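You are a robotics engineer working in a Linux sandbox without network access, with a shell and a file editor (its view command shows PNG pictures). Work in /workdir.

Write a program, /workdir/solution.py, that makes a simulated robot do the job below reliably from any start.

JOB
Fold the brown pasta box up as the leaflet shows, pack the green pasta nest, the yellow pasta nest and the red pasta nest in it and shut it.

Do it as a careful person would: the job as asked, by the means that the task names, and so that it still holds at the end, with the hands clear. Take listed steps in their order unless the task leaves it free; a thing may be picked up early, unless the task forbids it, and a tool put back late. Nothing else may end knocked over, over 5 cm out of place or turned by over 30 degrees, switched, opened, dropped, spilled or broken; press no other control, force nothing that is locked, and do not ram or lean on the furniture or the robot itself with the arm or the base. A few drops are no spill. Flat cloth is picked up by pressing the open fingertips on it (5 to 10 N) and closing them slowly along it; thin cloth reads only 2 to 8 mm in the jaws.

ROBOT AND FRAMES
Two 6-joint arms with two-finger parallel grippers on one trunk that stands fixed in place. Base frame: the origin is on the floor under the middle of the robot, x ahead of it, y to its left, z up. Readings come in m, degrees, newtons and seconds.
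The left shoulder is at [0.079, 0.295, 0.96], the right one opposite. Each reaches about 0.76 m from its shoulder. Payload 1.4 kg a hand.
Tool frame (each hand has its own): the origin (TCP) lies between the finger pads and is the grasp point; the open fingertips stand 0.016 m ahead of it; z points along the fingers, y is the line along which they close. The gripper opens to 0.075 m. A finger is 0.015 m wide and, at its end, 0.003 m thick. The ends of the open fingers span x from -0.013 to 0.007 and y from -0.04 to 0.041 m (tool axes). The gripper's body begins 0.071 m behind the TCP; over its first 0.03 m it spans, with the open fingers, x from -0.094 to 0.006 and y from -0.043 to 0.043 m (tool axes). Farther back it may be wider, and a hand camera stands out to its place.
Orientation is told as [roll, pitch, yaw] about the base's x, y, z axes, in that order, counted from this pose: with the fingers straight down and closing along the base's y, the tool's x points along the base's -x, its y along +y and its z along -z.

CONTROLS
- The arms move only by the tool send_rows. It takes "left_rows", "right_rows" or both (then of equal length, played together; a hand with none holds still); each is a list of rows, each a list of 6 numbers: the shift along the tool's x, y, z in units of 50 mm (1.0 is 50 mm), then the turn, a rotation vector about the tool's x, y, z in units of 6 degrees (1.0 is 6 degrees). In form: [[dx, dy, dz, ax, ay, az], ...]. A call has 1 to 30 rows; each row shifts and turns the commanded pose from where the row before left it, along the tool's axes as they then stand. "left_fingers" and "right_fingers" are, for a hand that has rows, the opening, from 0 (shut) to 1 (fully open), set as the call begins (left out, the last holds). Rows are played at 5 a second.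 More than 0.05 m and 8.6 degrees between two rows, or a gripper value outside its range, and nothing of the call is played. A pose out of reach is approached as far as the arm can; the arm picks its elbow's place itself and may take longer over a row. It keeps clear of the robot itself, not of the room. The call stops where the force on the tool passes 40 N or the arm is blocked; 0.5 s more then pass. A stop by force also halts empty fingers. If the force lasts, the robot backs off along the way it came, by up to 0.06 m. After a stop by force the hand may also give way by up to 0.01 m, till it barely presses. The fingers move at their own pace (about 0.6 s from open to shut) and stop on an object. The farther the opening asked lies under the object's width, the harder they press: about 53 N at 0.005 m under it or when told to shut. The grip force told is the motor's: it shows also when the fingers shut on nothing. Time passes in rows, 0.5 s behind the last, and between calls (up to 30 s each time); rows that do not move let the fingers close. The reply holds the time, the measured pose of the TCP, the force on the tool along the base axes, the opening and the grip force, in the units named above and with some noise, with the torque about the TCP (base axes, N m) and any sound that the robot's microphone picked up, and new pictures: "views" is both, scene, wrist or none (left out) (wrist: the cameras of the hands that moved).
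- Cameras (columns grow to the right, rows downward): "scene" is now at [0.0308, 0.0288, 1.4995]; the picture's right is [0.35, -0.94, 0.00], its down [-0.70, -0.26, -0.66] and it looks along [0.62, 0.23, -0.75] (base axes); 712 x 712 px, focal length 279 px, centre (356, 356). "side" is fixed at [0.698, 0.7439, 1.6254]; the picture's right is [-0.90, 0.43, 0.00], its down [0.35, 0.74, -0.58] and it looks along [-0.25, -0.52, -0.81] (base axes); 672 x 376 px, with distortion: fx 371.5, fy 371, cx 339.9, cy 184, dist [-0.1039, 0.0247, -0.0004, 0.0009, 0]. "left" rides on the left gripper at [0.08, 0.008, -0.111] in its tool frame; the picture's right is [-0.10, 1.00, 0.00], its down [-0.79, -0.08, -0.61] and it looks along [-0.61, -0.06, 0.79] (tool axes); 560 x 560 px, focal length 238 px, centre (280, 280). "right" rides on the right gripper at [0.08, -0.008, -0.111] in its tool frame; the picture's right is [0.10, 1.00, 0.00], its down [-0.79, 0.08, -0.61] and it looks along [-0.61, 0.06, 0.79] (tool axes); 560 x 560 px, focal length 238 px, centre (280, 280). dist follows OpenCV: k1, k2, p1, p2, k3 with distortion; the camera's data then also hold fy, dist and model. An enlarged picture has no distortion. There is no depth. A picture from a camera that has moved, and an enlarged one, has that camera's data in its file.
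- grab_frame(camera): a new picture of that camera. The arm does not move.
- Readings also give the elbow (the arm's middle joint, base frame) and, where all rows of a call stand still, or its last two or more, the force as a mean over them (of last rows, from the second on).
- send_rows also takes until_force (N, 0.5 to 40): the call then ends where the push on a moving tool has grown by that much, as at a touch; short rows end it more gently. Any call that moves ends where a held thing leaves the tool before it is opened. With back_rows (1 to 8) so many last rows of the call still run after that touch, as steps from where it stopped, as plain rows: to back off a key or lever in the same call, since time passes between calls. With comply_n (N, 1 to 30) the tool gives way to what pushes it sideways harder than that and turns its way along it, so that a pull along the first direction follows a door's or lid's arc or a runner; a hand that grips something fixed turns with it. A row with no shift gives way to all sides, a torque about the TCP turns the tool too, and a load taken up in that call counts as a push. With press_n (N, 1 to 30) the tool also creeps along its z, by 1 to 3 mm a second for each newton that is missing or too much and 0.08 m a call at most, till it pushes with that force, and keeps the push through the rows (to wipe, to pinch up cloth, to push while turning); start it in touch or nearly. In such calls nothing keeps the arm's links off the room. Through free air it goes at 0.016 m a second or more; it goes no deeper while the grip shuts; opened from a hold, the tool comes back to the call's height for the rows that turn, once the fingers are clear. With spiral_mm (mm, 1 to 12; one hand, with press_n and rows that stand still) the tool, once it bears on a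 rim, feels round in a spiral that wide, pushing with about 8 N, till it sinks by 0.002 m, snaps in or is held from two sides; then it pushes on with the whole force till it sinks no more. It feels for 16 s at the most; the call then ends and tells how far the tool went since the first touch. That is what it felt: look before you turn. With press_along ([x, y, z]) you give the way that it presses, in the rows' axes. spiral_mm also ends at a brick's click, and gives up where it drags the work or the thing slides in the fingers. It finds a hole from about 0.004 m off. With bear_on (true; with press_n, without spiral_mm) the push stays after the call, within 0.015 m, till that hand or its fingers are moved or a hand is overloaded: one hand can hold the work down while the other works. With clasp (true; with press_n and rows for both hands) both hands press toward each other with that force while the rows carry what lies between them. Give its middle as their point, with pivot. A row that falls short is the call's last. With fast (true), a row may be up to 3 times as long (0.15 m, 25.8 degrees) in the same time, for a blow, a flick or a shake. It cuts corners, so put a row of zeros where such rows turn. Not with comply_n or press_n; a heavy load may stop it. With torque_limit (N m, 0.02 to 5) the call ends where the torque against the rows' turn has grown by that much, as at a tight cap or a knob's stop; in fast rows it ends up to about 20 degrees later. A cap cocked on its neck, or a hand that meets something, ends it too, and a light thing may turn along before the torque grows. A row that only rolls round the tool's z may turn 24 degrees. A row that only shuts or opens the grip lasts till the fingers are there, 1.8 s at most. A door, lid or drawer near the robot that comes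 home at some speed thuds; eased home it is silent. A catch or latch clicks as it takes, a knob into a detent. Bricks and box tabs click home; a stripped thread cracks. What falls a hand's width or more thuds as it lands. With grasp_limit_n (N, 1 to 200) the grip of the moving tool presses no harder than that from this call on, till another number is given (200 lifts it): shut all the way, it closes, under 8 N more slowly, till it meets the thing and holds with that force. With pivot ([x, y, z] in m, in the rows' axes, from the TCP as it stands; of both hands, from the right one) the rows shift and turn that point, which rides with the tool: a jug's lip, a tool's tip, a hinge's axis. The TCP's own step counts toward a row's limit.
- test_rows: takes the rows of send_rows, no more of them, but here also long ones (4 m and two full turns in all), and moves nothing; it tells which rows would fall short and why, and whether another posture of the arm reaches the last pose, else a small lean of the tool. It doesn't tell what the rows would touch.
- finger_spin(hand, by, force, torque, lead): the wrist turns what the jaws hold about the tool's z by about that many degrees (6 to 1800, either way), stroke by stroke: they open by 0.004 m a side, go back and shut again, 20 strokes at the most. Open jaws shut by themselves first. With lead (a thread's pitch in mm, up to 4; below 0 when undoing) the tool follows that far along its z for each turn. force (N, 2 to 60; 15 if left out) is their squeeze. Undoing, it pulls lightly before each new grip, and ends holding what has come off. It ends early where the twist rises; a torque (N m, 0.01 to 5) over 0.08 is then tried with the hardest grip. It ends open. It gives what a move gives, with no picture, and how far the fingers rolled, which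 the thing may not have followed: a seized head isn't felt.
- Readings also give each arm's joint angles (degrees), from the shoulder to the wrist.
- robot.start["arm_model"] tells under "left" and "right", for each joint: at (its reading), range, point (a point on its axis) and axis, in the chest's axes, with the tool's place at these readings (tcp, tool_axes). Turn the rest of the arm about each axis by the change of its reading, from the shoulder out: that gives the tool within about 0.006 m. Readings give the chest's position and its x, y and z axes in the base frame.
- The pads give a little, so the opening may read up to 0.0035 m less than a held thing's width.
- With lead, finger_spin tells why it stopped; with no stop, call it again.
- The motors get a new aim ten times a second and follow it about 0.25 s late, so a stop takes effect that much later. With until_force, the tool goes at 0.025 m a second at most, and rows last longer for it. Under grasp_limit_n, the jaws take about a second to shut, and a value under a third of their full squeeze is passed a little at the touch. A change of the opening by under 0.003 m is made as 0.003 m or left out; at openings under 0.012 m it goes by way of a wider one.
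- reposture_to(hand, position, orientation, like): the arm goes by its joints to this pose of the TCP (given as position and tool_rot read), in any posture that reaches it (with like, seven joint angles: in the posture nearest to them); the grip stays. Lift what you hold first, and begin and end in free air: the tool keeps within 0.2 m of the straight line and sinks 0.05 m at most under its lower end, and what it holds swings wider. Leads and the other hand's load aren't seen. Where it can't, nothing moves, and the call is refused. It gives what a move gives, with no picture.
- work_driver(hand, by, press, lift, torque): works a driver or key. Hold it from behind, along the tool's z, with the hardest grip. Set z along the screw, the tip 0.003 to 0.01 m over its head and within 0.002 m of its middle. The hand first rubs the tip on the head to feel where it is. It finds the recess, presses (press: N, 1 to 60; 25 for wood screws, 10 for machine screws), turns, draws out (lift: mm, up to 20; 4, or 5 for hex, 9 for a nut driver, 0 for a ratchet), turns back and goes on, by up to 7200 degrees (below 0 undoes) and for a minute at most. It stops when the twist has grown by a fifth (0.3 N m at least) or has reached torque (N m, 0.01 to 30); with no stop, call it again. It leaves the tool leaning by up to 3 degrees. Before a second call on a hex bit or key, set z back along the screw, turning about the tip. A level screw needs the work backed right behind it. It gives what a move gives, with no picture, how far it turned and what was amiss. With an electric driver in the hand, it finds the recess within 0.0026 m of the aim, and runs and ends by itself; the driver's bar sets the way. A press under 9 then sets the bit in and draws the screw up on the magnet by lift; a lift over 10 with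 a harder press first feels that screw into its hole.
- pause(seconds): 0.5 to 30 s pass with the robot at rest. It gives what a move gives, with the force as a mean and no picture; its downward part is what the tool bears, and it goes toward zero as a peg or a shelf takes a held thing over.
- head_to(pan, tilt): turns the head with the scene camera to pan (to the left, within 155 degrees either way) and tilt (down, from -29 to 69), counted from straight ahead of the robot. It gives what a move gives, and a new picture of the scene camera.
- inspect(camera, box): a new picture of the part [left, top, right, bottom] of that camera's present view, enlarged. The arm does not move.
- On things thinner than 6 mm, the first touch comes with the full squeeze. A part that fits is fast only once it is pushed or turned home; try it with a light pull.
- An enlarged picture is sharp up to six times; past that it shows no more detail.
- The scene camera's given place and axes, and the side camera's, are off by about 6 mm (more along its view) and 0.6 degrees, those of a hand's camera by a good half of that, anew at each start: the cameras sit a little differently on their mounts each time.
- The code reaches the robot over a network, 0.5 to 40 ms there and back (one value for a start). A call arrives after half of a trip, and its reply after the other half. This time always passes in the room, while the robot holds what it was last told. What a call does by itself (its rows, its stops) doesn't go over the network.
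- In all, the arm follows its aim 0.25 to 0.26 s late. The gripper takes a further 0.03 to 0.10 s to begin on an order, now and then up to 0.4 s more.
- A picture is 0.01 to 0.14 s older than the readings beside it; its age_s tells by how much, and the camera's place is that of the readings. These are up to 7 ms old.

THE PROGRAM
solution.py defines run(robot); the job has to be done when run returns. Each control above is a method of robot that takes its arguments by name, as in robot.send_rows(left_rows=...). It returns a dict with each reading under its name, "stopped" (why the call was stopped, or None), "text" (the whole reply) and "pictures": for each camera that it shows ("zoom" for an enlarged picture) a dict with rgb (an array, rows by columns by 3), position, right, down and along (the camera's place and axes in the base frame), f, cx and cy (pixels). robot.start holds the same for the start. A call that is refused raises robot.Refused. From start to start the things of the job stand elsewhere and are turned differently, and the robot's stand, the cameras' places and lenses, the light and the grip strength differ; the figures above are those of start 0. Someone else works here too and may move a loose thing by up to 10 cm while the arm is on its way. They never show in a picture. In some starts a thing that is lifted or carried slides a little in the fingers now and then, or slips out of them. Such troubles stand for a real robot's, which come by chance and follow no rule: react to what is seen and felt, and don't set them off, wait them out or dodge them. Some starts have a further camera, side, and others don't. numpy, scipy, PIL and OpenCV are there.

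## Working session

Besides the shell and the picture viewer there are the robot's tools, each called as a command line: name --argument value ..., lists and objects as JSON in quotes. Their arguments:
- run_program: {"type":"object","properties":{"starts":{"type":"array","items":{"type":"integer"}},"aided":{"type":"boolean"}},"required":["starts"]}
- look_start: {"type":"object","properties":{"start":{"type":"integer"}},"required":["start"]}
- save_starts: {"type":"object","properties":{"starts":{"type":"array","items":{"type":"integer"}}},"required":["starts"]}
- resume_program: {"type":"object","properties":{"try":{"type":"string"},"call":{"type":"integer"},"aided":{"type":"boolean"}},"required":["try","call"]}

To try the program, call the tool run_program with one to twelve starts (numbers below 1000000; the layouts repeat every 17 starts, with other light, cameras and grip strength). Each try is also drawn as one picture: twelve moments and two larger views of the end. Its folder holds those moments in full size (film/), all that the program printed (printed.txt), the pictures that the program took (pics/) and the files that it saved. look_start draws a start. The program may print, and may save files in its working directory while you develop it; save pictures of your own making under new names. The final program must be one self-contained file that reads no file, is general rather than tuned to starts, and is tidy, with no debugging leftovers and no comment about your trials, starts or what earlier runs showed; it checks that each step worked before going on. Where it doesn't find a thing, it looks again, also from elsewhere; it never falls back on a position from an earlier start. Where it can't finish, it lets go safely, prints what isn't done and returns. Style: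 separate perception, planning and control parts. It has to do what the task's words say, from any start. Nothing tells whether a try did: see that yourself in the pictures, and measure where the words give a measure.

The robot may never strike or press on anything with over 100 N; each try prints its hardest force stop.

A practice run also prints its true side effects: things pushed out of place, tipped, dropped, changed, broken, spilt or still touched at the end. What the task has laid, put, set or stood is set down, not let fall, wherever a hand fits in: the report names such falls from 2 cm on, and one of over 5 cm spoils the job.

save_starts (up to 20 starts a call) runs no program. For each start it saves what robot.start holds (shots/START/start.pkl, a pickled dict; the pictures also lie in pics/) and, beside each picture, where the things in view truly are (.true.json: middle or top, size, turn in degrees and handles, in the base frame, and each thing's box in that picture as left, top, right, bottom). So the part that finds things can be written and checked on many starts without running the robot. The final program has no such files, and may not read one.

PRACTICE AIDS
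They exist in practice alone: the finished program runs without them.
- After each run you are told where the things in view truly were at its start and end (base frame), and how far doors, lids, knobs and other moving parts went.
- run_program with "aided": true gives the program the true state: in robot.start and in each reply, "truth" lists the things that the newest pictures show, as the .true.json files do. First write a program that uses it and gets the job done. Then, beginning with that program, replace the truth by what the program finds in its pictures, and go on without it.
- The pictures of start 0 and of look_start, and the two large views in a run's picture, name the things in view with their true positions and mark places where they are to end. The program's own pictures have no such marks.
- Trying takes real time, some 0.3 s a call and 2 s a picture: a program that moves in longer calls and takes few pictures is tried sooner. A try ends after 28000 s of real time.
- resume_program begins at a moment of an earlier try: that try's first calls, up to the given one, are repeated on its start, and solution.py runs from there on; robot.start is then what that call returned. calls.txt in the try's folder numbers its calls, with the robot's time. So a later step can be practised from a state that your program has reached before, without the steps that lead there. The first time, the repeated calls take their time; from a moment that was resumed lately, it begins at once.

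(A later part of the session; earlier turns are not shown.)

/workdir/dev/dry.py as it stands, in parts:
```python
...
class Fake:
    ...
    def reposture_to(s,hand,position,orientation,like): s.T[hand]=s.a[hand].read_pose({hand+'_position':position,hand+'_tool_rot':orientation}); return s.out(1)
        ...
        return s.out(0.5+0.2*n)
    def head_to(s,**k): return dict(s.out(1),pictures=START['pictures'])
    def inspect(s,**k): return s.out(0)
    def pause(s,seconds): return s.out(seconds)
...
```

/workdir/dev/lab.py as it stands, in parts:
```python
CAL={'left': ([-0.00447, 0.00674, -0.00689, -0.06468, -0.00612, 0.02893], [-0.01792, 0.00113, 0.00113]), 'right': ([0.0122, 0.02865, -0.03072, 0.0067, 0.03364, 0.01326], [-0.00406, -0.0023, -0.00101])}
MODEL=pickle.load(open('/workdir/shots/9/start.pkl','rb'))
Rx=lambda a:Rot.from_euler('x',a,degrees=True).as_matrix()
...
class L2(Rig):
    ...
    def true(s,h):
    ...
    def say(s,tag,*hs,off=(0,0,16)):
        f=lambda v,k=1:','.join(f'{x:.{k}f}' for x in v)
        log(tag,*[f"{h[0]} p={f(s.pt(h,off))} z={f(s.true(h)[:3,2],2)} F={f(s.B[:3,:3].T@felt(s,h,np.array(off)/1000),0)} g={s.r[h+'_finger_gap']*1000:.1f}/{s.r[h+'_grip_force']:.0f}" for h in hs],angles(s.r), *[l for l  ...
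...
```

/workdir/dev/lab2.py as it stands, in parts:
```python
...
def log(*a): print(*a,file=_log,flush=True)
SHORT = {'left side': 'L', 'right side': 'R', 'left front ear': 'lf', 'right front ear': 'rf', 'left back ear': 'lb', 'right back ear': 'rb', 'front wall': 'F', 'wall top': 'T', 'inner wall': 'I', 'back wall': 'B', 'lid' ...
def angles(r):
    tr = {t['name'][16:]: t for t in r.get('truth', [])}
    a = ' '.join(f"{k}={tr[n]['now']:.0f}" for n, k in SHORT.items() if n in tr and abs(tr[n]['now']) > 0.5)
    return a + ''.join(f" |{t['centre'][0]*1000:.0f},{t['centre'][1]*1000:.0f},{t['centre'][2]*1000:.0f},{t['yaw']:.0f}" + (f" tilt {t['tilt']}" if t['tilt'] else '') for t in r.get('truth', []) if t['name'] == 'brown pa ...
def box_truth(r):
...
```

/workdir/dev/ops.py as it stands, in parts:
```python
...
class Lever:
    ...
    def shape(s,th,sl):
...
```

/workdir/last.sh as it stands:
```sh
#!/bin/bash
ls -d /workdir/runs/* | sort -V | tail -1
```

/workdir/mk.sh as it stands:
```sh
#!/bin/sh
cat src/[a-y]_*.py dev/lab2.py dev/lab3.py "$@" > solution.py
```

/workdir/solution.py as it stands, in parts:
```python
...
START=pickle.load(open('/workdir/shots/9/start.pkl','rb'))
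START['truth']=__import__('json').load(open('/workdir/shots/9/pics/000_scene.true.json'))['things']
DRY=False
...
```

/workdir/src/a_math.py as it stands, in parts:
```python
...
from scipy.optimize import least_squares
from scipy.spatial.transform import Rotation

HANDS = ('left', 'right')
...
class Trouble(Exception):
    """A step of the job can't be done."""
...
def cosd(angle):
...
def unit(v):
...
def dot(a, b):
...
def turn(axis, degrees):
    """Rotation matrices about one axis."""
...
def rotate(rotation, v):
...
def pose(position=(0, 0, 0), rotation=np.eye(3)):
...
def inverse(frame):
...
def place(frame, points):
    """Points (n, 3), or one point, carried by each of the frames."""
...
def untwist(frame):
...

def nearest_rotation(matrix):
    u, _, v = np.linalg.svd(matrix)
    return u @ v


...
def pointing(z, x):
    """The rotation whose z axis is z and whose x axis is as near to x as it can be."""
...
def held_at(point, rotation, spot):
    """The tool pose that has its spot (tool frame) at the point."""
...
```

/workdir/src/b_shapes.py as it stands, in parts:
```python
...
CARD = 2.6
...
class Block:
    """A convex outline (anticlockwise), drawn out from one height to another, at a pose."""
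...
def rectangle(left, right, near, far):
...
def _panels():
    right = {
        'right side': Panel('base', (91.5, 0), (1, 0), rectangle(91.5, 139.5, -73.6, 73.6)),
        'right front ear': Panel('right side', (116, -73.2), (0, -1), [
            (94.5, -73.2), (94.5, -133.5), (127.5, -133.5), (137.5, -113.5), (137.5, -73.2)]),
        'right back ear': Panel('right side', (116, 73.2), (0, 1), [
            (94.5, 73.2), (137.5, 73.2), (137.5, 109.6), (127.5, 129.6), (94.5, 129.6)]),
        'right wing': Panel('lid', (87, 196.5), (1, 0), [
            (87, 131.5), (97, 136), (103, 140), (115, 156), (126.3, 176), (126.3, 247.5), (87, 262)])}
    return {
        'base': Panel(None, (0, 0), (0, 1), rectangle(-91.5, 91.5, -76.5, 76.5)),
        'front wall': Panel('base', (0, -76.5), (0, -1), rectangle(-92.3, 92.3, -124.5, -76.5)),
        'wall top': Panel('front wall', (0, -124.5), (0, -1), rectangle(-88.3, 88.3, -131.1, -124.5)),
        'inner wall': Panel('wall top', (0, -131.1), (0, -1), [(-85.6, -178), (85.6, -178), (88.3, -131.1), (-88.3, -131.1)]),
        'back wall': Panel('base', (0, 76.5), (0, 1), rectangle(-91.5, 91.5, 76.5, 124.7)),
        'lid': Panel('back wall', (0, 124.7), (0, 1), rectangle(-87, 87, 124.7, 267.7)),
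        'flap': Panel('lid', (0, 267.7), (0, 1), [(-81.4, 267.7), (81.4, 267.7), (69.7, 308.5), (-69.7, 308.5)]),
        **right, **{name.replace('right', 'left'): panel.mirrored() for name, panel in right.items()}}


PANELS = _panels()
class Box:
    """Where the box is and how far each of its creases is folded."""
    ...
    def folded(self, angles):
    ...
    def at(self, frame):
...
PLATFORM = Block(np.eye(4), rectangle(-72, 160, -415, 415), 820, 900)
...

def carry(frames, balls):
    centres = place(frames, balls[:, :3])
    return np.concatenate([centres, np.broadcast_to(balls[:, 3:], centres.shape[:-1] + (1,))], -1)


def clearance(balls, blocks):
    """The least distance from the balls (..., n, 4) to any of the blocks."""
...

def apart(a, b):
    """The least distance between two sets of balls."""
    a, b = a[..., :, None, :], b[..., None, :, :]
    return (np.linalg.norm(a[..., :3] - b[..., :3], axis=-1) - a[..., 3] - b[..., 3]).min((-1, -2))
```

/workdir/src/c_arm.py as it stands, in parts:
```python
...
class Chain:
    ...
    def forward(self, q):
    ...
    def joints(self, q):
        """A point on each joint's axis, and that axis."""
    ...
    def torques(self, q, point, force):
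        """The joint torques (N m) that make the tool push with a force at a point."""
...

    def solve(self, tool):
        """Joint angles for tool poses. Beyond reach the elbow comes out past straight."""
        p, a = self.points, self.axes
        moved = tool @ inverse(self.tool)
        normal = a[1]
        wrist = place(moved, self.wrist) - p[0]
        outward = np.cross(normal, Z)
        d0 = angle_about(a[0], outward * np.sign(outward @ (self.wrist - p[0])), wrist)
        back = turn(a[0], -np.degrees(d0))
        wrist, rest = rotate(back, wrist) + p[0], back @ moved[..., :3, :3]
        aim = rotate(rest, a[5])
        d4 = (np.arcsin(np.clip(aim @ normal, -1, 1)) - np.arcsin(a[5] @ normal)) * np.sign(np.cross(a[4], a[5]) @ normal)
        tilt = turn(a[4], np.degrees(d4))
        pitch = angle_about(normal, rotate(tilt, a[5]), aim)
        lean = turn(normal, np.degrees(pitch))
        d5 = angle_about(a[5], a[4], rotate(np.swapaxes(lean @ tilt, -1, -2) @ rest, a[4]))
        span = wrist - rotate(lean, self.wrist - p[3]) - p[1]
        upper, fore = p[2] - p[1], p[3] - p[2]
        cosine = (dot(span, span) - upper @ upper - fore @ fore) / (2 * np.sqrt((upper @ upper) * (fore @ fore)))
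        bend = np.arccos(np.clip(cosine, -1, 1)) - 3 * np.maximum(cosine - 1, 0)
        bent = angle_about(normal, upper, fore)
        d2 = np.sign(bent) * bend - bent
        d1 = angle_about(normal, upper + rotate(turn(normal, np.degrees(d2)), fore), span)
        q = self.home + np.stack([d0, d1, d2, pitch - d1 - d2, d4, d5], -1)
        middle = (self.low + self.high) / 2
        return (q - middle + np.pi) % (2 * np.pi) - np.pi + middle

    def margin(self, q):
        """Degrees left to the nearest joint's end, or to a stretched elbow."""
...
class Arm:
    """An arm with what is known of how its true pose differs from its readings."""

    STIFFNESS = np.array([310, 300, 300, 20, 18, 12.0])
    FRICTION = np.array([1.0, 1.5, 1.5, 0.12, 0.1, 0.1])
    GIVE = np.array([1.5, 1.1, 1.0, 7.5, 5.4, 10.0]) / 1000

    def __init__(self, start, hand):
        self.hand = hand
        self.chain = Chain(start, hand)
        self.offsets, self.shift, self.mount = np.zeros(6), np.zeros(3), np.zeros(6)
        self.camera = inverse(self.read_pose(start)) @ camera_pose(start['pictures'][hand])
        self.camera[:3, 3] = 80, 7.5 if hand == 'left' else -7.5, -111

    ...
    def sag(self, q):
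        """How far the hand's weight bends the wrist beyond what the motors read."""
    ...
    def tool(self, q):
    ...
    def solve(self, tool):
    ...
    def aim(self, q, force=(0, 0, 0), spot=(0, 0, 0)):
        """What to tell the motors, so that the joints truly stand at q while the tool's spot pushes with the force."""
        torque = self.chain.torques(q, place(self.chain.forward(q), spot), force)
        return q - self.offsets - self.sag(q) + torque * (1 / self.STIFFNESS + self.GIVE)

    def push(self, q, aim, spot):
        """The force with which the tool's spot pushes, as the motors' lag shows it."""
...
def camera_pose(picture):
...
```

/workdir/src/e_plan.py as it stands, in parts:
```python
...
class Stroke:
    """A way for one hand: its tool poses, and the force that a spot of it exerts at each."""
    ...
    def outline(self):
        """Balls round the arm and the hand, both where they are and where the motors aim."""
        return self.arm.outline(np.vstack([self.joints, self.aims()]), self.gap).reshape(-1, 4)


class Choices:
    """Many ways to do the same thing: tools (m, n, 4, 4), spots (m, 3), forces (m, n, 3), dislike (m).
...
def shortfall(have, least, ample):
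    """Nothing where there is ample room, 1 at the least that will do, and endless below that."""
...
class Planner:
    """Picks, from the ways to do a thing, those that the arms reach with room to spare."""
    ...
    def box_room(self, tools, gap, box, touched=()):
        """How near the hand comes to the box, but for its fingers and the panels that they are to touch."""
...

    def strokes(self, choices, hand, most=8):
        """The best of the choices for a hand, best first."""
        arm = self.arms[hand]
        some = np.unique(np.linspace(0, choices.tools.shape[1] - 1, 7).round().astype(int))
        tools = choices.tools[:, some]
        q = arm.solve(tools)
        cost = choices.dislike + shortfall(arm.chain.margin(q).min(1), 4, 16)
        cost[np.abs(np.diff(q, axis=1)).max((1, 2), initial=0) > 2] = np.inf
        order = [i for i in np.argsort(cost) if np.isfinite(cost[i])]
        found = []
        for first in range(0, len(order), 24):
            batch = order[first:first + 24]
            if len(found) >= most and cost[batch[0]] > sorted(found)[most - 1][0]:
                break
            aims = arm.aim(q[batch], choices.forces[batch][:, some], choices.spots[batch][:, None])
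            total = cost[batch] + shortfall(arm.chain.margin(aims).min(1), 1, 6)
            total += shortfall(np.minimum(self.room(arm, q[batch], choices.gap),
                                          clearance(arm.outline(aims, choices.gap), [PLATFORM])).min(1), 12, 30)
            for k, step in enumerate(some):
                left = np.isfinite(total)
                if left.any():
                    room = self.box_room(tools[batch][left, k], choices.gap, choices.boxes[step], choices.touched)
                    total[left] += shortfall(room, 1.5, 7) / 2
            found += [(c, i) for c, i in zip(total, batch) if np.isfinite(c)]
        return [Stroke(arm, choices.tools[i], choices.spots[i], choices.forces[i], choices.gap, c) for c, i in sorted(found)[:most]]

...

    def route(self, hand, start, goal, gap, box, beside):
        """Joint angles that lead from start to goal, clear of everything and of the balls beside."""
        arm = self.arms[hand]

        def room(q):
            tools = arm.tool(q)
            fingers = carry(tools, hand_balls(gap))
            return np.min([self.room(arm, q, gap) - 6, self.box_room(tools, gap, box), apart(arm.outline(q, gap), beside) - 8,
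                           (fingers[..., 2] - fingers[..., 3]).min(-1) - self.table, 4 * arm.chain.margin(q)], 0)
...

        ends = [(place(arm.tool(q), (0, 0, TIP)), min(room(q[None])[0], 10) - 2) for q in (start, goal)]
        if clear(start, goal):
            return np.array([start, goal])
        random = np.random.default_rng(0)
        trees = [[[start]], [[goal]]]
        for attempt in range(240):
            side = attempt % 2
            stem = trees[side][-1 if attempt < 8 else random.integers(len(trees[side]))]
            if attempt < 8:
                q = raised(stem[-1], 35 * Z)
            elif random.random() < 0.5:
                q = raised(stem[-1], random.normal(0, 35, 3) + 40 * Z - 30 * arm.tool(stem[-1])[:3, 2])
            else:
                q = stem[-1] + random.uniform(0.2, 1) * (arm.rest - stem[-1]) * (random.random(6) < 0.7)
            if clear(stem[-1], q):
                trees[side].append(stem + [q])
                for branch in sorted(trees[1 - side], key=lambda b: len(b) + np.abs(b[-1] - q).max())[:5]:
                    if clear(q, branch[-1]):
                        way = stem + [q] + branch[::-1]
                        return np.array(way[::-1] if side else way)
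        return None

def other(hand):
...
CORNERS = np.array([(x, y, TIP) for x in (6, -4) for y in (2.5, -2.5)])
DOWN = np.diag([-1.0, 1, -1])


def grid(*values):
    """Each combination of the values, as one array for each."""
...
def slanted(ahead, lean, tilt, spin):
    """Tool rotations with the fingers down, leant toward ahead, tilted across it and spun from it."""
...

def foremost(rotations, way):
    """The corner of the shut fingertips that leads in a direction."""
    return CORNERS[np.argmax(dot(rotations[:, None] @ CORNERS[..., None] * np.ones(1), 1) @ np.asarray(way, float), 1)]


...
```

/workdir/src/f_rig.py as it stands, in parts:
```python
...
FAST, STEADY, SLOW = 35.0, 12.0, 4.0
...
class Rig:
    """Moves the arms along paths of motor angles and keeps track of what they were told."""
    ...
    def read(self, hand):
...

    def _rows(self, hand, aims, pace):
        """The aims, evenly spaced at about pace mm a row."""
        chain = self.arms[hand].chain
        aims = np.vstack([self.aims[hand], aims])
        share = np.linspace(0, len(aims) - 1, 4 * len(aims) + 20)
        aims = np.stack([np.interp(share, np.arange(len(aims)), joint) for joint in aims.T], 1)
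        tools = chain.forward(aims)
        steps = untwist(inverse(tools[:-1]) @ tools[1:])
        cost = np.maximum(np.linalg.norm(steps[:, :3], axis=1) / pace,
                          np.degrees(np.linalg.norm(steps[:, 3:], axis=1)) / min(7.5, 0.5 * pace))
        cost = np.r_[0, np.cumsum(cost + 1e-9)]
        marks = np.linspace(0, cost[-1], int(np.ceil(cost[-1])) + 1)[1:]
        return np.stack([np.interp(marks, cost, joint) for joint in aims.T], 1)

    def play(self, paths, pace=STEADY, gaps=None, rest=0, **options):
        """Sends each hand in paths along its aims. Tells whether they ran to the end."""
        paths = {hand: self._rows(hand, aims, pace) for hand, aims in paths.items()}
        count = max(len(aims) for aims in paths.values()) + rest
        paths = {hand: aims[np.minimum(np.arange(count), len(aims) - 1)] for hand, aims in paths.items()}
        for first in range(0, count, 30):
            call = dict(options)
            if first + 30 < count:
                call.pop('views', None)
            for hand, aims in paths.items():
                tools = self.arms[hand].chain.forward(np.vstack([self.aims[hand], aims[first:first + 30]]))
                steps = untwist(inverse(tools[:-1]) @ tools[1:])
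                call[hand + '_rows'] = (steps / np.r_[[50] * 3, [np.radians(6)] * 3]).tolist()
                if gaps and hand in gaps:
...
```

```bash
cd /workdir; python3 - <<'EOF'
s=open('src/e_plan.py').read()
a=s.index("    def strokes(self"); b=s.index("    def route(")
s=s[:a]+'''    def strokes(self, choices, hand, most=1, beside=None):
        """The best of the choices for a hand, best first, clear of the balls beside."""
        arm, gap = self.arms[hand], choices.gap
        some = np.unique(np.linspace(0, choices.tools.shape[1] - 1, 7).round().astype(int))
        q = arm.solve(choices.tools[:, some])
        cost = choices.dislike + shortfall(arm.chain.margin(q).min(1), 4, 16)
        cost[np.abs(np.diff(q, axis=1)).max((1, 2), initial=0) > 2] = np.inf
        order = np.argsort(cost)[:np.isfinite(cost).sum()]
        found, size = [], 170 // len(some)
        for first in range(0, len(order), size):
            batch = order[first:first + size]
            limit = sorted(found)[most - 1][0] if len(found) >= most else np.inf
            if cost[batch[0]] >= limit:
                break
            aims = arm.aim(q[batch], choices.forces[batch][:, some], choices.spots[batch][:, None])
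            told = arm.outline(aims, gap)
            room = np.minimum(self.room(arm, q[batch], gap), clearance(told, [PLATFORM]))
            total = cost[batch] + shortfall(arm.chain.margin(aims).min(1), 1, 6) + shortfall(room.min(1), 12, 30)
            if beside is not None:
                total += shortfall(np.minimum(apart(arm.outline(q[batch], gap), beside), apart(told, beside) + 6).min(1), 10, 32)
            for step in some:
                left = total < limit
                if left.any():
                    room = self.box_room(choices.tools[batch[left], step], gap, choices.boxes[step], choices.touched)
                    total[left] += shortfall(room, 1.5, 7) / 2
            found += [(c, i) for c, i in zip(total, batch) if c < limit]
        return [Stroke(arm, choices.tools[i], choices.spots[i], choices.forces[i], gap, c) for c, i in sorted(found)[:most]]

    def single(self, choices, hands=HANDS, beside=None):
        return min((s for hand in hands for s in self.strokes(choices, hand, 1, beside)), key=lambda s: s.cost, default=None)

    def pair(self, holds, works, hands=HANDS):
        """The best strokes for one hand to hold while the other does the works, one after the other."""
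        best, plan = np.inf, None
        for hand in hands:
            options = []
            for work in works:
                options.append(self.strokes(work, hand, 24))
                if not options[-1]:
                    break
            if not all(options):
                continue
            for rank in (0, 5, 13, 23):
                seeds = [strokes[min(rank, len(strokes) - 1)] for strokes in options]
                if sum(seed.cost for seed in seeds) >= best - 0.3:
                    break
                hold = self.single(holds, [other(hand)], np.vstack([seed.outline() for seed in seeds]))
                if hold is not None and hold.cost + sum(seed.cost for seed in seeds) < best:
                    best, plan = hold.cost + sum(seed.cost for seed in seeds), [hold] + seeds
        return plan

'''+s[b:]
s=s.replace('''        return self.arm.outline(np.vstack([self.joints, self.aims()]), self.gap).reshape(-1, 4)''','''        some = np.unique(np.linspace(0, len(self.tools) - 1, 5).round().astype(int))
        balls = self.arm.outline(np.vstack([self.joints[some], self.aims()[some]]), self.gap).reshape(-1, 4)
        return balls[np.unique((balls / 14).round(), axis=0, return_index=True)[1]]''')
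a=s.index("def foremost(")
s=s[:a]+'''def foremost(rotations, ways):
    """The corner of the shut fingertips that leads in a direction."""
    return CORNERS[np.argmax(rotate(np.swapaxes(rotations, -1, -2), ways) @ CORNERS.T, 1)]


def pressing(boxes, name, points, force):
    """Ways to hold the box still, with the shut fingertips on a panel that lies flat: points (x, y, dislike)."""
    index, lean, heading, spin = grid(range(len(points)), (5, 17, 29, 40), range(-90, 91, 30), range(-135, 136, 45))
    points = np.array(points, float)[index.astype(int)]
    rotations = turn(Z, heading) @ turn(Y, -lean) @ turn(Z, spin) @ DOWN
    spots = foremost(rotations, -Z)
    tools = held_at(place(boxes[0].panel(name), np.c_[points[:, :2], np.full(len(points), CARD)]), rotations, spots)
    return Choices(tools[:, None].repeat(len(boxes), 1), spots, force, 0, points[:, 2] + (lean / 55) ** 2, boxes, FLAT)


def pushing(boxes, name, points, depths, lifts, inward, leans, touched):
    """Ways to fold with the shut fingers against a panel's edge, at points (x, y, dislike) of it.

    The fingertips reach past the edge by depths, and push with lifts across the panel and with inward along it.
    """
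    panel = PANELS[name]
    frames = np.array([box.panel(name) for box in boxes])
    outward, across = rotate(frames[:, :3, :3], panel.outward), frames[:, :3, 2]
    ahead = unit(np.cross(rotate(frames[0, :3, :3], panel.axis), Z))
    index, lean, tilt, spin = grid(range(len(points)), list(leans), range(-36, 37, 12), (-90, -60, -20, 20, 60, 90))
    points = np.array(points, float)[index.astype(int)]
    rotations = slanted(ahead, lean, tilt, spin)
    leant = turn(np.cross(ahead, Z), lean)
    spots = foremost(rotations, rotate(leant, ahead - 0.05 * Z))
    fingers = rotate(leant, -Z)[:, None]
    past = np.where(dot(fingers, across)[..., None] < 0, fingers, -outward) * np.reshape(depths, (-1, 1))
    edges = np.swapaxes(place(frames, np.c_[points[:, :2], np.zeros(len(points))]), 0, 1)
    forces = across * np.reshape(lifts, (-1, 1)) - outward * np.reshape(inward, (-1, 1))
    raised = rotate(rotations, spots - foremost(rotations, -Z))[:, 2]
    dislike = points[:, 2] + np.array([leans[value] for value in lean]) + (tilt / 50) ** 2 + 0.3 * cosd(spin)
    dislike[raised > max(0.7, np.min(depths) / 2)] = np.inf
    return Choices(held_at(edges + past, rotations[:, None], spots[:, None]), spots, forces, 0, dislike, boxes, touched)


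def pinching(boxes, name, point, into, tilts, gap):
    """Ways to hold a panel by its faces at a point, with the fingers coming in along into (on the flat blank)."""
    tilt, flip = grid(tilts, (1, -1))
    fingers = rotate(turn(Z, tilt), [*into, 0])
    grips = pose([*point, CARD / 2], pointing(fingers, flip[:, None] * np.cross(fingers, Z)))
    tools = np.array([box.panel(name) for box in boxes]) @ grips[:, None]
    return Choices(tools, np.zeros(3), np.zeros(3), gap, (tilt / 50) ** 2, boxes, [name])
'''
s=s.replace("DOWN = np.diag([-1.0, 1, -1])\n","DOWN = np.diag([-1.0, 1, -1])\nFLAT = ('base', 'back wall', 'lid', 'front wall', 'wall top', 'inner wall')\n")
open('src/e_plan.py','w').write(s)

s=open('src/b_shapes.py').read()
s=s.replace('''def carry(''','''def rough_hand(gap):
    """A few balls round the gripper, in the tool's frame."""
    half = np.array([(0, 2, 8, 9), (-9, 3, -8, 15), (-17, 6, -32, 23), (-58, 9, -48, 24)]) + [0, gap / 2, 0, 0]
    half = np.vstack([half, (-70, 20, -70, 30), (-18, 20, -70, 30)])
    return np.vstack([half, half * [1, -1, 1, 1], (-44, 0, -108, 35), (-44, 0, -145, 35), (15, 0, -115, 14), (45, 0, -115, 14),
                      (82, 0, -113, 25)])


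def carry(''')
a=s.index("def apart(")
s=s[:a]+'''def apart(a, b):
    """The least distance from the balls a (..., n, 4) to the balls b (k, 4)."""
    distances = cdist(a[..., :3].reshape(-1, 3), b[:, :3]) - b[:, 3]
    return (distances.min(1).reshape(a.shape[:-1]) - a[..., 3]).min(-1)
'''
open('src/b_shapes.py','w').write(s)
s=open('src/a_math.py').read()
s=s.replace("from scipy.spatial.transform","from scipy.spatial.distance import cdist\nfrom scipy.spatial.transform")
open('src/a_math.py','w').write(s)
s=open('src/c_arm.py').read()
s=s.replace('''    def solve(self, tool):
        return self.chain.solve(pose(-self.shift) @ tool)
''','''    def solve(self, tool):
        return self.chain.solve(pose(-self.shift) @ tool)

    def outline(self, q, gap):
        """Balls round the arm and its hand."""
        return np.concatenate([self.chain.balls(q) + [*self.shift, 0], carry(self.tool(q), rough_hand(gap))], -2)
''')
s=s.replace('''        self.camera[:3, 3] = 80,''','''        self.rest = self.chain.solve(pose((170, 510 if hand == 'left' else -510, 1060), turn(Z, 50 if hand == 'left' else -50) @ np.diag([-1.0, 1, -1])))
        self.camera[:3, 3] = 80,''')
open('src/c_arm.py','w').write(s)

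s=open('src/f_rig.py').read()
a=s.index("    def _rows("); b=s.index("        for first in range(0, count, 30)")
s=s[:a]+'''    def _rows(self, paths, pace):
        """The hands' aims, in step with each other and about pace mm apart."""
        count = max(len(aims) for aims in paths.values())
        share = np.linspace(0, 1, 4 * count + 21)
        fine, cost = {}, 1e-9
        for hand, aims in paths.items():
            aims = np.vstack([self.aims[hand], aims])
            fine[hand] = resample(share, np.linspace(0, 1, len(aims)), aims)
            tools = self.arms[hand].chain.forward(fine[hand])
            steps = untwist(inverse(tools[:-1]) @ tools[1:])
            cost = np.maximum(cost, np.linalg.norm(steps[:, :3], axis=1) / pace)
            cost = np.maximum(cost, np.degrees(np.linalg.norm(steps[:, 3:], axis=1)) / min(7.5, 0.5 * pace))
        cost = np.r_[0, np.cumsum(cost)]
        marks = np.linspace(0, cost[-1], int(np.ceil(cost[-1])) + 1)[1:]
        return {hand: resample(marks, cost, aims) for hand, aims in fine.items()}

    def play(self, paths, pace=STEADY, gaps=None, rest=0, **options):
        """Sends each hand in paths along its aims. Tells whether they ran to the end."""
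        paths = self._rows({hand: np.atleast_2d(aims) for hand, aims in paths.items()}, pace)
        count = max(len(aims) for aims in paths.values()) + rest
        paths = {hand: aims[np.minimum(np.arange(count), len(aims) - 1)] for hand, aims in paths.items()}
'''+s[b:]
open('src/f_rig.py','w').write(s)
s=open('src/a_math.py').read()
s=s.replace('''def nearest_rotation''','''def resample(wanted, given, rows):
    return np.stack([np.interp(wanted, given, column) for column in np.transpose(rows)], -1)


def nearest_rotation''')
open('src/a_math.py','w').write(s)
EOF
cat > dev/lab3.py <<'EOF'
import json,time
CAL={'left': ([-0.00447, 0.00674, -0.00689, -0.06468, -0.00612, 0.02893], [-17.92, 1.13, 1.13]), 'right': ([0.0122, 0.02865, -0.03072, 0.0067, 0.03364, 0.01326], [-4.06, -2.3, -1.01])}
START=pickle.load(open('/workdir/shots/9/start.pkl','rb'))
START['truth']=json.load(open('/workdir/shots/9/pics/000_scene.true.json'))['things']
DRY=False
NAME={'lid flap':'flap','left lid wing':'left wing','right lid wing':'right wing'}
def V(*a): return np.array(a,float)
class Lab(Rig):
    def __init__(s,robot,known={}):
        Rig.__init__(s,robot,START)
        for h in HANDS:
            a=s.arms[h]; a.offsets=np.array(CAL[h][0]); a.shift=np.array(CAL[h][1])
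            a.offsets=a.offsets-a.sag(a.solve(pose([350,100 if h=='left' else -50,850],turn(Y,-15)@DOWN)))
        s.box=Box(box_truth(START),known); s.looked=False; s.rec=[]; s.tag=''; s.pl=Planner(s.arms,750)
        s.pl.things=[Block(s.box.frame,rectangle(255,400,-100,450),0,280),Block(s.box.frame,rectangle(-151,-41,-515,-235),0,33)]
        s.track()
    def save(s): pickle.dump(s.rec,open('rec.pkl','wb'))
    def track(s,dry={},r=None):
        if DRY: s.box=s.box.folded(dry); return
        r=r or s.reply
        for t in r.get('truth',[]):
            n=t['name'][16:]; n=NAME.get(n,n)
            if t['name']=='brown pasta box': s.box=s.box.at(box_truth(r))
            elif t['name'].startswith('brown pasta box') and n in PANELS: s.box=s.box.folded({n:t['now']})
    def sync(s):
        for h in HANDS:
            q=s.read(h); T=s.arms[h].chain.forward(q); T[2,3]+=8; q=s.arms[h].chain.solve(T); e=Rotation.from_matrix(T[:3,:3]*[-1,1,-1]).as_euler('xyz',degrees=True)
            s.reply=s.robot.reposture_to(hand=h,position=(T[:3,3]/1000).tolist(),orientation=e.tolist(),like=np.degrees(np.insert(q,2,0)).tolist()); s.aims[h]=q
    def go(s,paths,pace=STEADY,gaps=None,**kw):
        ok=s.play(paths,pace,gaps,**kw); s.rec.append((dict(s.aims),{k:v for k,v in s.reply.items()}))
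        for l in s.reply['text'].split('\n'):
            if 'sound' in l or 'click' in l or 'heard' in l: log('   !!',l[:150])
        if not ok: log('STOP',s.reply['stopped'],s.reply['text'].split('\n')[-3:]); s.save(); raise Trouble('stop')
    def pt(s,h,spot): return place(inverse(s.box.frame)@s.tool(h),spot)
    def F(s,h,spot): return s.box.frame[:3,:3].T@s.push(h,spot)
    def say(s,tag,*ks):
        f=lambda v,k=1:','.join(f'{x:.{k}f}' for x in v)
        log(tag,*[f"{k.hand[0]} p={f(s.pt(k.hand,k.spot))} F={f(s.F(k.hand,k.spot),0)}/{s.reply[k.hand+'_contact_force'][2]:.0f} g={s.gap(k.hand):.0f}" for k in ks],angles(s.reply))
    def travel(s,h,q,gap):
        o=other(h); a=s.arms[h]; beside=np.vstack([s.arms[o].outline(x,s.gap(o)) for x in (s.joints(o),s.aims[o])])
        way=s.pl.route(h,s.joints(h),q,max(gap,s.gap(h)),s.box,beside)
        if way is None: raise Trouble('no route '+h)
        s.go({h:a.aim(way[1:])},FAST,{h:gap},grasp_limit_n=200)
    def reach(s,k,by): s.travel(k.hand,k.arm.solve(pose(by)@k.tools[0]),k.gap)
    def shift(s,h,by,pace=STEADY,gap=None):
        a=s.arms[h]; q=s.joints(h); s.go({h:[a.aim(q),a.aim(a.solve(pose(by)@a.tool(q)))]},pace,None if gap is None else {h:gap})
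    def park(s,*hs):
        for h in hs or HANDS: s.travel(h,s.arms[h].rest,s.gap(h))
    def hold(s,k):
        s.reach(k,10*Z); s.go({k.hand:[k.aims(0)[0],k.aims()[0]]},8); s.say('hold',k)
    def describe(s,tag,ks):
        if ks is None: raise Trouble('no plan '+tag)
        for k in ks:
            T=inverse(s.box.frame)@k.tools[0]; log('PLAN',tag,k.hand,f'{k.cost:.2f}','at',place(T,k.spot).round(),'z',(T[:3,2]*100).round(),'x',(T[:3,0]*100).round())
        return ks
    def look(s,p=(0,0,30),half=70,cam='scene'):
        if cam=='scene' and not s.looked:
            d=s.box.frame[:3,3]-[30,0,1500]; s.looked=s.robot.head_to(pan=float(np.degrees(np.arctan2(d[1],d[0]))),tilt=60)['pictures']['scene']
        pic=s.looked if cam=='scene' else START['pictures']['side']
        c=place(inverse(camera_pose(pic)),place(s.box.frame,p)); u,v=pic['f']*c[:2]/c[2]+[pic['cx'],pic['cy']]
        r=s.robot.inspect(camera=cam,box=[int(u-half),int(v-half),int(u+half),int(v+half)]); s.track(r=r); return r
    def state(s): log('STATE',s.reply['t'],{k:round(v) for k,v in s.box.angles.items() if abs(v)>0.5},s.box.frame[:2,3],round(np.degrees(np.arctan2(s.box.frame[1,0],s.box.frame[0,0]))))
def shapes(box,name,angs): return [box.folded({name:a}) for a in angs]
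def both(g,hold,k,idx,pace=6,shift=(0,0,0),load=1,**kw):
    f=k.forces[idx]*load*[1,1,0]*0.7
    g.go({k.hand:k.aims(load,shift)[idx],hold.hand:hold.arm.aim(hold.joints[[0]*len(f)],hold.forces[0]-f,hold.spot)},pace,**kw)
def nudge(g,hold,k,top):
    out=unit(k.forces[0]*[-1,-1,0]); a=k.arm; h=k.hand; low=foremost(k.tools[:1,:3,:3],-Z)[0]
    g.reach(k,out*6+Z*10)
    q=a.solve(pose(out*5)@k.tools[0]); g.go({h:a.aim(q,-4*Z,k.spot)},SLOW); dz=place(g.tool(h),low)[2]-750; g.say(f'down dz={dz:.1f}',k)
    g.go({h:a.aim(a.solve(pose(Z*dz)@k.tools[0]),-3*Z-5*out,k.spot)},SLOW); g.say('edge',k)
    both(g,hold,k,[0],8,Z*dz); g.say('load',k)
    n=len(k.tools); both(g,hold,k,list(range(1,n//2+1)),5,Z*dz); g.say('lift',k); both(g,hold,k,list(range(n//2+1,n)),5,Z*dz); g.say('lift',k)
    both(g,hold,k,[n-1],12,Z*dz+out*8,0); g.say('off',k); g.track(top); return dz
def side(g,name,hands=HANDS):
    sx=np.sign(PANELS[name].crease[0]); pts=[(sx*139.5,y,abs(y)/100) for y in (-35,0,35)]; fam=[n for n in PANELS if n.startswith(name[:4]) and 'wing' not in n]
    A=np.array([0,0,4,8,13,18,23,28.]); N=pushing(shapes(g.box,name,A),name,pts,[0]*8,[-2,2,4,6,7.5,8.5,9,9],[16]*8,{0:0,6:0},fam)
    A=np.array([8,8,18,28,40,52,64,76,90,105,120,130,140.]); M=np.interp(A,[8,28,62,80,130,140],[0,.42,.42,.17,.15,.25])
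    P=pushing(shapes(g.box,name,A),name,pts,np.interp(A,[8,60,100],[5.5,5.5,9]),M/0.044,np.interp(A,[10,50,80],[9,6,0.5])*(np.arange(len(A))>0),{0:0.4,8:0.1,16:0},fam)
    H=pressing(shapes(g.box,name,[0,140]),'base',[(-sx*x,y,abs(x-10)/150) for x in (-10,20,50) for y in (-45,0,45)],-24*Z)
    t=time.time(); hold,k1,k2=g.describe(name,g.pl.pair(H,[N,P],hands)); log('plan s',round(time.time()-t,1))
    g.hold(hold); dz=nudge(g,hold,k1,{name:8})
    if g.box.angles[name]<5: raise Trouble('not cracked')
    out=unit(k1.forces[0]*[-1,-1,0]); g.reach(k2,out*7+Z*(dz+3)); g.go({k2.hand:k2.aims(0,Z*dz+out*5)[0]},SLOW); g.say('ready',k2)
    for idx in ([0,1],[2,3,4],[5,6,7,8],[9,10,11,12]): both(g,hold,k2,idx,6,Z*dz); g.say('fold',k2)
    for w in (2,3): g.reply=g.robot.pause(seconds=w); g.say('wait',k2)
    both(g,hold,k2,[10,9,8,7,6],14,Z*dz,0); g.say('rest',k2); g.track({name:80}); g.shift(hold.hand,12*Z); g.park(k2.hand,hold.hand); g.look(); g.state()
EOF
cat > dev/e8.py <<'EOF'
def run(robot):
    g=Lab(robot); g.sync(); g.park()
    side(g,'left side'); side(g,'right side'); g.save()
EOF
./mk.sh dev/e8.py; python3 dev/dry.py 2>&1 | tail -12; grep -E "PLAN|plan" /tmp/log.txt
```

```text
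dry t 8.8
Traceback (most recent call last):
  File "/workdir/dev/dry.py", line 21, in <module>
    try: run(f)
         ~~~^^^
  File "solution.py", line 816, in run
  File "solution.py", line 807, in side
  File "solution.py", line 515, in pair
  File "solution.py", line 492, in strokes
  File "solution.py", line 405, in aim
  File "solution.py", line 72, in place
ValueError: operands could not be broadcast together with remapped shapes [original->remapped]: (24,1,3)->(24,newaxis,newaxis) (24,7,3,3)->(24,7,newaxis,newaxis)  and requested shape (1,3)
```

```bash
cd /workdir; python3 - <<'EOF'
s=open('src/c_arm.py').read()
s=s.replace('''        torque = self.chain.torques(q, place(self.chain.forward(q), spot), force)
''','''        tool = self.chain.forward(q)
        torque = self.chain.torques(q, tool[..., :3, 3] + rotate(tool[..., :3, :3], spot), force)
''')
open('src/c_arm.py','w').write(s)
EOF
./mk.sh dev/e8.py; python3 dev/dry.py 2>&1 | tail -8; grep -E "PLAN|plan" /tmp/log.txt
```

```text
    try: run(f)
         ~~~^^^
  File "solution.py", line 817, in run
  File "solution.py", line 809, in side
  File "solution.py", line 777, in hold
  File "solution.py", line 771, in reach
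  File "solution.py", line 769, in travel
Trouble: no route left
PLAN left side left 0.16 at [20. 45.  3.] z [ -8. -28. -96.] x [-51.  84. -21.]
PLAN left side right 0.00 at [-139.   -0.   -0.] z [   0.    0. -100.] x [   0. -100.    0.]
PLAN left side right 0.06 at [-138.   -0.    1.] z [ 27.  21. -94.] x [-6. 98. 20.]
plan s 1.2
```

```bash
cd /tmp; cat > t.py <<'EOF'
exec(open('/workdir/dev/dry.py').read().split('f=Fake()')[0])
g=Lab(Fake()); g.sync(); g.park()
for h in HANDS:
  a=g.arms[h]; q=a.rest[None]; print(np.degrees(q),g.pl.room(a,q,75),a.chain.margin(q))
a=g.arms['left']; q1=a.solve(held_at(place(g.box.frame,[20,45,13]),g.box.frame[:3,:3]@pointing(V(-8,-28,-96),V(-51,84,-21)),CORNERS[0]))
for q in np.linspace(a.rest,q1,10): print(np.degrees(q).round(),g.pl.room(a,q[None],75),g.pl.box_room(a.tool(q[None]),75,g.box),place(inverse(g.box.frame)@a.tool(q),V(0,0,0)))
EOF
python3 t.py
```

```text
[[-60.4   4.3  81.6  94.   90.  -10.4]] [69.7] [-6.]
[[-60.4   4.4  81.6  94.1  90.  -10.4]] [93.6] [-6.1]
[-60.   4.  82.  94.  90. -10.] [69.7] [321.9] [143.  482.2 311.1]
[-51.   8.  85.  86.  89.  -8.] [31.6] [292.5] [180.4 442.7 281.6]
[-42.  11.  87.  78.  88.  -6.] [-3.5] [257.9] [207.3 393.2 250.9]
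[-32.  15.  90.  71.  87.  -4.] [-34.7] [217.7] [221.3 336.5 219.3]
[-23.  18.  93.  63.  85.  -1.] [-58.6] [187.] [221.2 276.3 187.1]
[-14.  21.  96.  55.  84.   1.] [-47.3] [150.6] [206.4 216.2 154.7]
[-4. 25. 99. 47. 83.  3.] [-18.7] [110.2] [177.4 159.7 122.5]
[  5.  28. 102.  40.  82.   5.] [13.3] [73.3] [135.6 110.2  90.8]
[ 14.  32. 105.  32.  81.   7.] [71.5] [33.9] [82.9 70.6 59.8]
[ 24.  35. 107.  24.  80.  10.] [79.8] [3.] [22.1 43.2 30. ]
```

```bash
cd /tmp; cat > t.py <<'EOF'
exec(open('/workdir/dev/dry.py').read().split('f=Fake()')[0])
g=Lab(Fake())
a=g.arms['left']
for q in ([-40,-25,115,70,90,0],[-40,-30,110,75,90,0],[-40,-20,120,70,90,0],[-40,-35,125,70,90,0],[-40,-15,110,78,90,0]):
    q=np.radians(q); T=a.chain.forward(q); b=a.outline(q,75); print(np.degrees(q),T[:3,3],T[:3,2]*100,g.pl.room(a,q[None],75),(np.linalg.norm(b[:,:2]-[60,300],axis=1)+b[:,3]).max(), apart(b[16:],b[:4]))
EOF
python3 t.py
```

```text
[-40. -25. 115.  70.  90.   0.] [ 208.9  424.9 1018.3] [ 26.2  22.  -94. ] [87.6] 262.39956308275043 31.1896516210452
[-40. -30. 110.  75.  90.   0.] [ 198.4  416.1 1053.8] [ 32.4  27.2 -90.6] [84.] 234.0901035777966 37.375407311535
[-40. -20. 120.  70.  90.   0.] [197.8 415.6 980.2] [ 13.3  11.2 -98.5] [71.5] 280.6741212603414 16.021622294235456
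[-40. -35. 125.  70.  90.   0.] [178.3 399.3 995.3] [ 26.2  22.  -94. ] [79.8] 222.61983991915858 0.8584984233401087
[-40. -15. 110.  78.  90.   0.] [ 203.   420.  1009.5] [  9.3   7.8 -99.3] [77.3] 296.8707087085788 30.117718900079325
```

```bash
cd /workdir; python3 - <<'EOF'
s=open('src/c_arm.py').read()
import re
s=re.sub(r"        self.rest = .*\n","",s)
s=s.replace("    FRICTION =","    REST = np.radians([-50, -30, 108, 74, 90, 0])\n    FRICTION =")
open('src/c_arm.py','w').write(s)
s=open('src/e_plan.py').read()
s=s.replace('''            stem = trees[side][-1 if attempt < 8 else random.integers(len(trees[side]))]
            if attempt < 8:
                q = raised(stem[-1], 35 * Z)
''','''            stem = trees[side][-1 if attempt < 8 else random.integers(len(trees[side]))]
            if attempt < 6:
                q = raised(stem[-1], 40 * Z)
            elif attempt < 8:
                q = np.r_[stem[-1][0], arm.REST[1:]]
''').replace("arm.rest","arm.REST")
open('src/e_plan.py','w').write(s)
EOF
sed -i 's/\.rest,/.REST,/' dev/lab3.py; ./mk.sh dev/e8.py; python3 dev/dry.py 2>&1 | tail -8; grep -E "PLAN|plan" /tmp/log.txt
```

```text
last: STATE 108.40000000000003 {'right side': 80, 'left side': 80} [392. 69.] 45
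dry t 108.40000000000003
PLAN left side left 0.16 at [20. 45.  3.] z [ -8. -28. -96.] x [-51.  84. -21.]
PLAN left side right 0.00 at [-139.   -0.   -0.] z [   0.    0. -100.] x [   0. -100.    0.]
PLAN left side right 0.06 at [-138.   -0.    1.] z [ 27.  21. -94.] x [-6. 98. 20.]
plan s 1.5
PLAN right side right 0.34 at [-20.  45.   3.] z [ 47. -13. -87.] x [-26. -97.  -0.]
PLAN right side left 0.00 at [139.  -0.  -0.] z [   0.    0. -100.] x [ -0. 100.   0.]
PLAN right side left 0.40 at [139.  -0.   1.] z [   0.    0. -100.] x [ -0. 100.   0.]
plan s 0.4
```

run_program --starts '[9]' --aided true

```text
start 9: the program crashed; ended at 31 s after 13 calls; force stops 0; side effects: pasta box is still touched; picture: runs/021_start9/film.png
truly, at the start (base frame, m): brown pasta box middle [0.392, 0.069, 0.751], turned 45.0 degrees; green pasta nest middle [0.655, -0.325, 0.771], turned 47.0 degrees; brown pasta box inside top [0.391, 0.07, 0.753], turned 45.0 degrees; yellow pasta nest middle [0.589, -0.264, 0.771], turned 97.0 degrees; red pasta nest middle [0.523, -0.202, 0.771], turned 147.0 degrees; brown pasta box left back ear middle [0.24, 0.058, 0.751], turned to 0.0 degrees (shut 90.0, open 0.0); brown pasta box left side middle [0.31, -0.013, 0.751], turned to 0.0 degrees (shut 90.0, open 0.0); brown pasta box back wall middle [0.321, 0.14, 0.751], turned to -0.0 degrees (shut 90.0, open 0.0); brown pasta box left lid wing middle [0.177, 0.135, 0.751], turned to 0.0 degrees (shut 90.0, open 0.0); brown pasta box lid middle [0.253, 0.208, 0.751], turned to 0.0 degrees (shut 90.0, open 0.0); brown pasta box left front ear middle [0.383, -0.085, 0.751], turned to -0.0 degrees (shut 90.0, open 0.0); brown pasta box front wall middle [0.464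, -0.002, 0.751], turned to -0.0 degrees (shut 90.0, open 0.0); pasta board middle [0.589, -0.264, 0.754], turned 47.0 degrees; brown pasta box right back ear middle [0.403, 0.221, 0.751], turned to 0.0 degrees (shut 90.0, open 0.0); brown pasta box wall top middle [0.483, -0.022, 0.751], turned to -0.0 degrees (shut 90.0, open 0.0); brown pasta box lid flap middle [0.189, 0.272, 0.751], turned to 0.0 degrees (shut 90.0, open 0.0)
truly, at the end (base frame, m): brown pasta box middle [0.391, 0.068, 0.751], turned 45.0 degrees; green pasta nest middle [0.655, -0.325, 0.771], turned 47.0 degrees; brown pasta box inside top [0.39, 0.069, 0.753], turned 45.0 degrees; yellow pasta nest middle [0.589, -0.264, 0.771], turned 97.0 degrees; red pasta nest middle [0.523, -0.202, 0.771], turned 147.0 degrees; brown pasta box left side middle [0.31, -0.014, 0.752], turned to 0.4 degrees (shut 90.0, open 0.0); brown pasta box back wall middle [0.32, 0.139, 0.752], turned to 0.0 degrees (shut 90.0, open 0.0); brown pasta box right side middle [0.473, 0.149, 0.752], turned to 0.0 degrees (shut 90.0, open 0.0); brown pasta box left back ear middle [0.239, 0.057, 0.752], turned to 0.0 degrees (shut 90.0, open 0.0); brown pasta box right back ear middle [0.402, 0.22, 0.752], turned to 0.0 degrees (shut 90.0, open 0.0); brown pasta box left front ear middle [0.382, -0.087, 0.752], turned to 0.0 degrees (shut 90.0, open 0.0); brown pasta box front wall middle [0.463, -0.004, 0.752], turned to 0.0 degrees (shut 90.0, open 0.0); brown pasta box lid middle [0.253, 0.206, 0.752], turned to -0.0 degrees (shut 90.0, open 0.0); brown pasta box right lid wing middle [0.325, 0.283, 0.752], turned to 0.0 degrees (shut 90.0, open 0.0); brown pasta box right front ear middle [0.546, 0.077, 0.752],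 turned to 0.0 degrees (shut 90.0, open 0.0); brown pasta box wall top middle [0.482, -0.023, 0.752], turned to -0.0 degrees (shut 90.0, open 0.0)
truly, parts that move: brown pasta box left back ear turns from 90 (shut) to 0 (open) degrees: 0 at the start, 0 to 0 on the way, 0 at the end; brown pasta box left side turns from 90 (shut) to 0 (open) degrees: 0 at the start, 0 to 0.4 on the way, 0.4 at the end; brown pasta box back wall turns from 90 (shut) to 0 (open) degrees: -0 at the start, -0 to -0 on the way, 0 at the end; brown pasta box left lid wing turns from 90 (shut) to 0 (open) degrees: 0 at the start, 0 to 0 on the way, 0 at the end; brown pasta box lid turns from 90 (shut) to 0 (open) degrees: 0 at the start, 0 to 0 on the way, -0 at the end; brown pasta box left front ear turns from 90 (shut) to 0 (open) degrees: -0 at the start, -0 to -0 on the way, 0 at the end; brown pasta box front wall turns from 90 (shut) to 0 (open) degrees: -0 at the start, -0 to -0 on the way, 0 at the end; brown pasta box right back ear turns from 90 (shut) to 0 (open) degrees: 0 at the start, 0 to 0 on the way, 0 at the end
Traceback (most recent call last):
  File "solution.py", line 819, in run
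    side(g,'left side'); side(g,'right side'); g.save()
    ~~~~^^^^^^^^^^^^^^^
  File "solution.py", line 812, in side
    if g.box.angles[name]<5: raise Trouble('not cracked')
                             ^^^^^^^^^^^^^^^^^^^^^^^^^^^^
<run_path>.Trouble: not cracked
```

```bash
cd /workdir; head -70 $(./last.sh)/log.txt | grep -v PLAN | cut -c1-150
```

```text
plan s 1.3
hold l p=19.6,50.2,-0.5 F=0,2,-21/27 g=0  |392,69,751,45
down dz=-1.4 r p=-146.0,1.5,-1.5 F=0,-0,-3/2 g=0  |392,69,751,45
edge r p=-139.5,0.4,-1.8 F=5,-0,-2/2 g=0  |392,69,751,45
load r p=-81.6,9.1,12.9 F=6,-1,-4/-2 g=0  |392,69,751,45
lift r p=-55.5,6.7,32.8 F=-2,1,4/-2 g=0  |392,69,751,45
lift r p=-49.4,8.5,42.6 F=-2,1,4/-2 g=0  |392,68,751,45
off r p=-141.6,-1.9,20.1 F=-0,1,3/-2 g=0  |391,68,751,45
```

```bash
cd /workdir; python3 - <<'EOF'
s=open('dev/lab3.py').read()
s=s.replace("a.aim(q,-4*Z,k.spot)","a.aim(q,-9*Z,k.spot)").replace("-3*Z-5*out","-4*Z-8*out").replace("[-2,2,4,6,7.5,8.5,9,9]","[-5,1,4,6,7.5,8.5,9,9]")
s=s.replace("pose(out*5)@k.tools[0]","pose(out*4)@k.tools[0]")
s=s.replace("n=len(k.tools); both(g,hold,k,list(range(1,n//2+1)),5,Z*dz); g.say('lift',k); both(g,hold,k,list(range(n//2+1,n)),5,Z*dz); g.say('lift',k)","n=len(k.tools)\n    for idx in ([1],[2,3],list(range(4,n))): both(g,hold,k,idx,5,Z*dz); g.say('lift',k)")
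open('dev/lab3.py','w').write(s)
s=open('dev/e8.py').read()
s=s.replace("    side(g,'left side'); side(g,'right side'); g.save()","""    for n in ('left side','right side'):
        try: side(g,n)
        except Trouble as e: log('TROUBLE',e); g.park()
    g.save()""")
open('dev/e8.py','w').write(s)
EOF
./mk.sh dev/e8.py; python3 dev/dry.py 2>&1 | tail -3
```

```text
last: STATE 110.20000000000003 {'right side': 80, 'left side': 80} [392. 69.] 45
dry t 110.20000000000003
```

run_program --starts '[9]' --aided true

```text
start 9: the program ran to its end; ended at 118 s after 51 calls; force stops 0; side effects: none; picture: runs/022_start9/film.png
truly, at the start (base frame, m): brown pasta box middle [0.392, 0.069, 0.751], turned 45.0 degrees; green pasta nest middle [0.655, -0.325, 0.771], turned 47.0 degrees; brown pasta box inside top [0.391, 0.07, 0.753], turned 45.0 degrees; yellow pasta nest middle [0.589, -0.264, 0.771], turned 97.0 degrees; red pasta nest middle [0.523, -0.202, 0.771], turned 147.0 degrees; brown pasta box left back ear middle [0.24, 0.058, 0.751], turned to 0.0 degrees (shut 90.0, open 0.0); brown pasta box left side middle [0.31, -0.013, 0.751], turned to 0.0 degrees (shut 90.0, open 0.0); brown pasta box back wall middle [0.321, 0.14, 0.751], turned to -0.0 degrees (shut 90.0, open 0.0); brown pasta box left lid wing middle [0.177, 0.135, 0.751], turned to 0.0 degrees (shut 90.0, open 0.0); brown pasta box lid middle [0.253, 0.208, 0.751], turned to 0.0 degrees (shut 90.0, open 0.0); brown pasta box left front ear middle [0.383, -0.085, 0.751], turned to -0.0 degrees (shut 90.0, open 0.0); brown pasta box front wall middle [0.464, -0.002, 0.751], turned to -0.0 degrees (shut 90.0, open 0.0); pasta board middle [0.589, -0.264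, 0.754], turned 47.0 degrees; brown pasta box right back ear middle [0.403, 0.221, 0.751], turned to 0.0 degrees (shut 90.0, open 0.0); brown pasta box wall top middle [0.483, -0.022, 0.751], turned to -0.0 degrees (shut 90.0, open 0.0); brown pasta box lid flap middle [0.189, 0.272, 0.751], turned to 0.0 degrees (shut 90.0, open 0.0)
truly, at the end (base frame, m): brown pasta box middle [0.394, 0.068, 0.752], turned 45.0 degrees; green pasta nest middle [0.655, -0.325, 0.771], turned 47.0 degrees; brown pasta box inside top [0.393, 0.069, 0.753], turned 45.0 degrees; yellow pasta nest middle [0.589, -0.264, 0.771], turned 97.0 degrees; red pasta nest middle [0.523, -0.202, 0.771], turned 147.0 degrees; brown pasta box lid flap middle [0.193, 0.273, 0.751], turned to 0.0 degrees (shut 90.0, open 0.0); brown pasta box right lid wing middle [0.329, 0.284, 0.752], turned to 0.0 degrees (shut 90.0, open 0.0); brown pasta box lid middle [0.256, 0.208, 0.751], turned to -0.0 degrees (shut 90.0, open 0.0); box leaflet middle [0.505, 0.453, 0.883], turned -38.0 degrees; brown pasta box left lid wing middle [0.179, 0.136, 0.752], turned to 0.0 degrees (shut 90.0, open 0.0); brown pasta box right back ear middle [0.393, 0.207, 0.775], turned to -1.2 degrees (shut 90.0, open 0.0)
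truly, parts that move: brown pasta box left back ear turns from 90 (shut) to 0 (open) degrees: 0 at the start, 0 to 0 on the way, 0 at the end; brown pasta box left side turns from 90 (shut) to 0 (open) degrees: 0 at the start, 0 to 71.3 on the way, 41.5 at the end; brown pasta box back wall turns from 90 (shut) to 0 (open) degrees: -0 at the start, -0 to -0 on the way, 0 at the end; brown pasta box left lid wing turns from 90 (shut) to 0 (open) degrees: 0 at the start, 0 to 0 on the way, 0 at the end; brown pasta box lid turns from 90 (shut) to 0 (open) degrees: 0 at the start, 0 to 0 on the way, -0 at the end; brown pasta box left front ear turns from 90 (shut) to 0 (open) degrees: -0 at the start, -0 to -0 on the way, 0 at the end; brown pasta box front wall turns from 90 (shut) to 0 (open) degrees: -0 at the start, -0 to -0 on the way, 0 at the end; brown pasta box right back ear turns from 90 (shut) to 0 (open) degrees: 0 at the start, -2.4 to 0 on the way, -1.2 at the end
```

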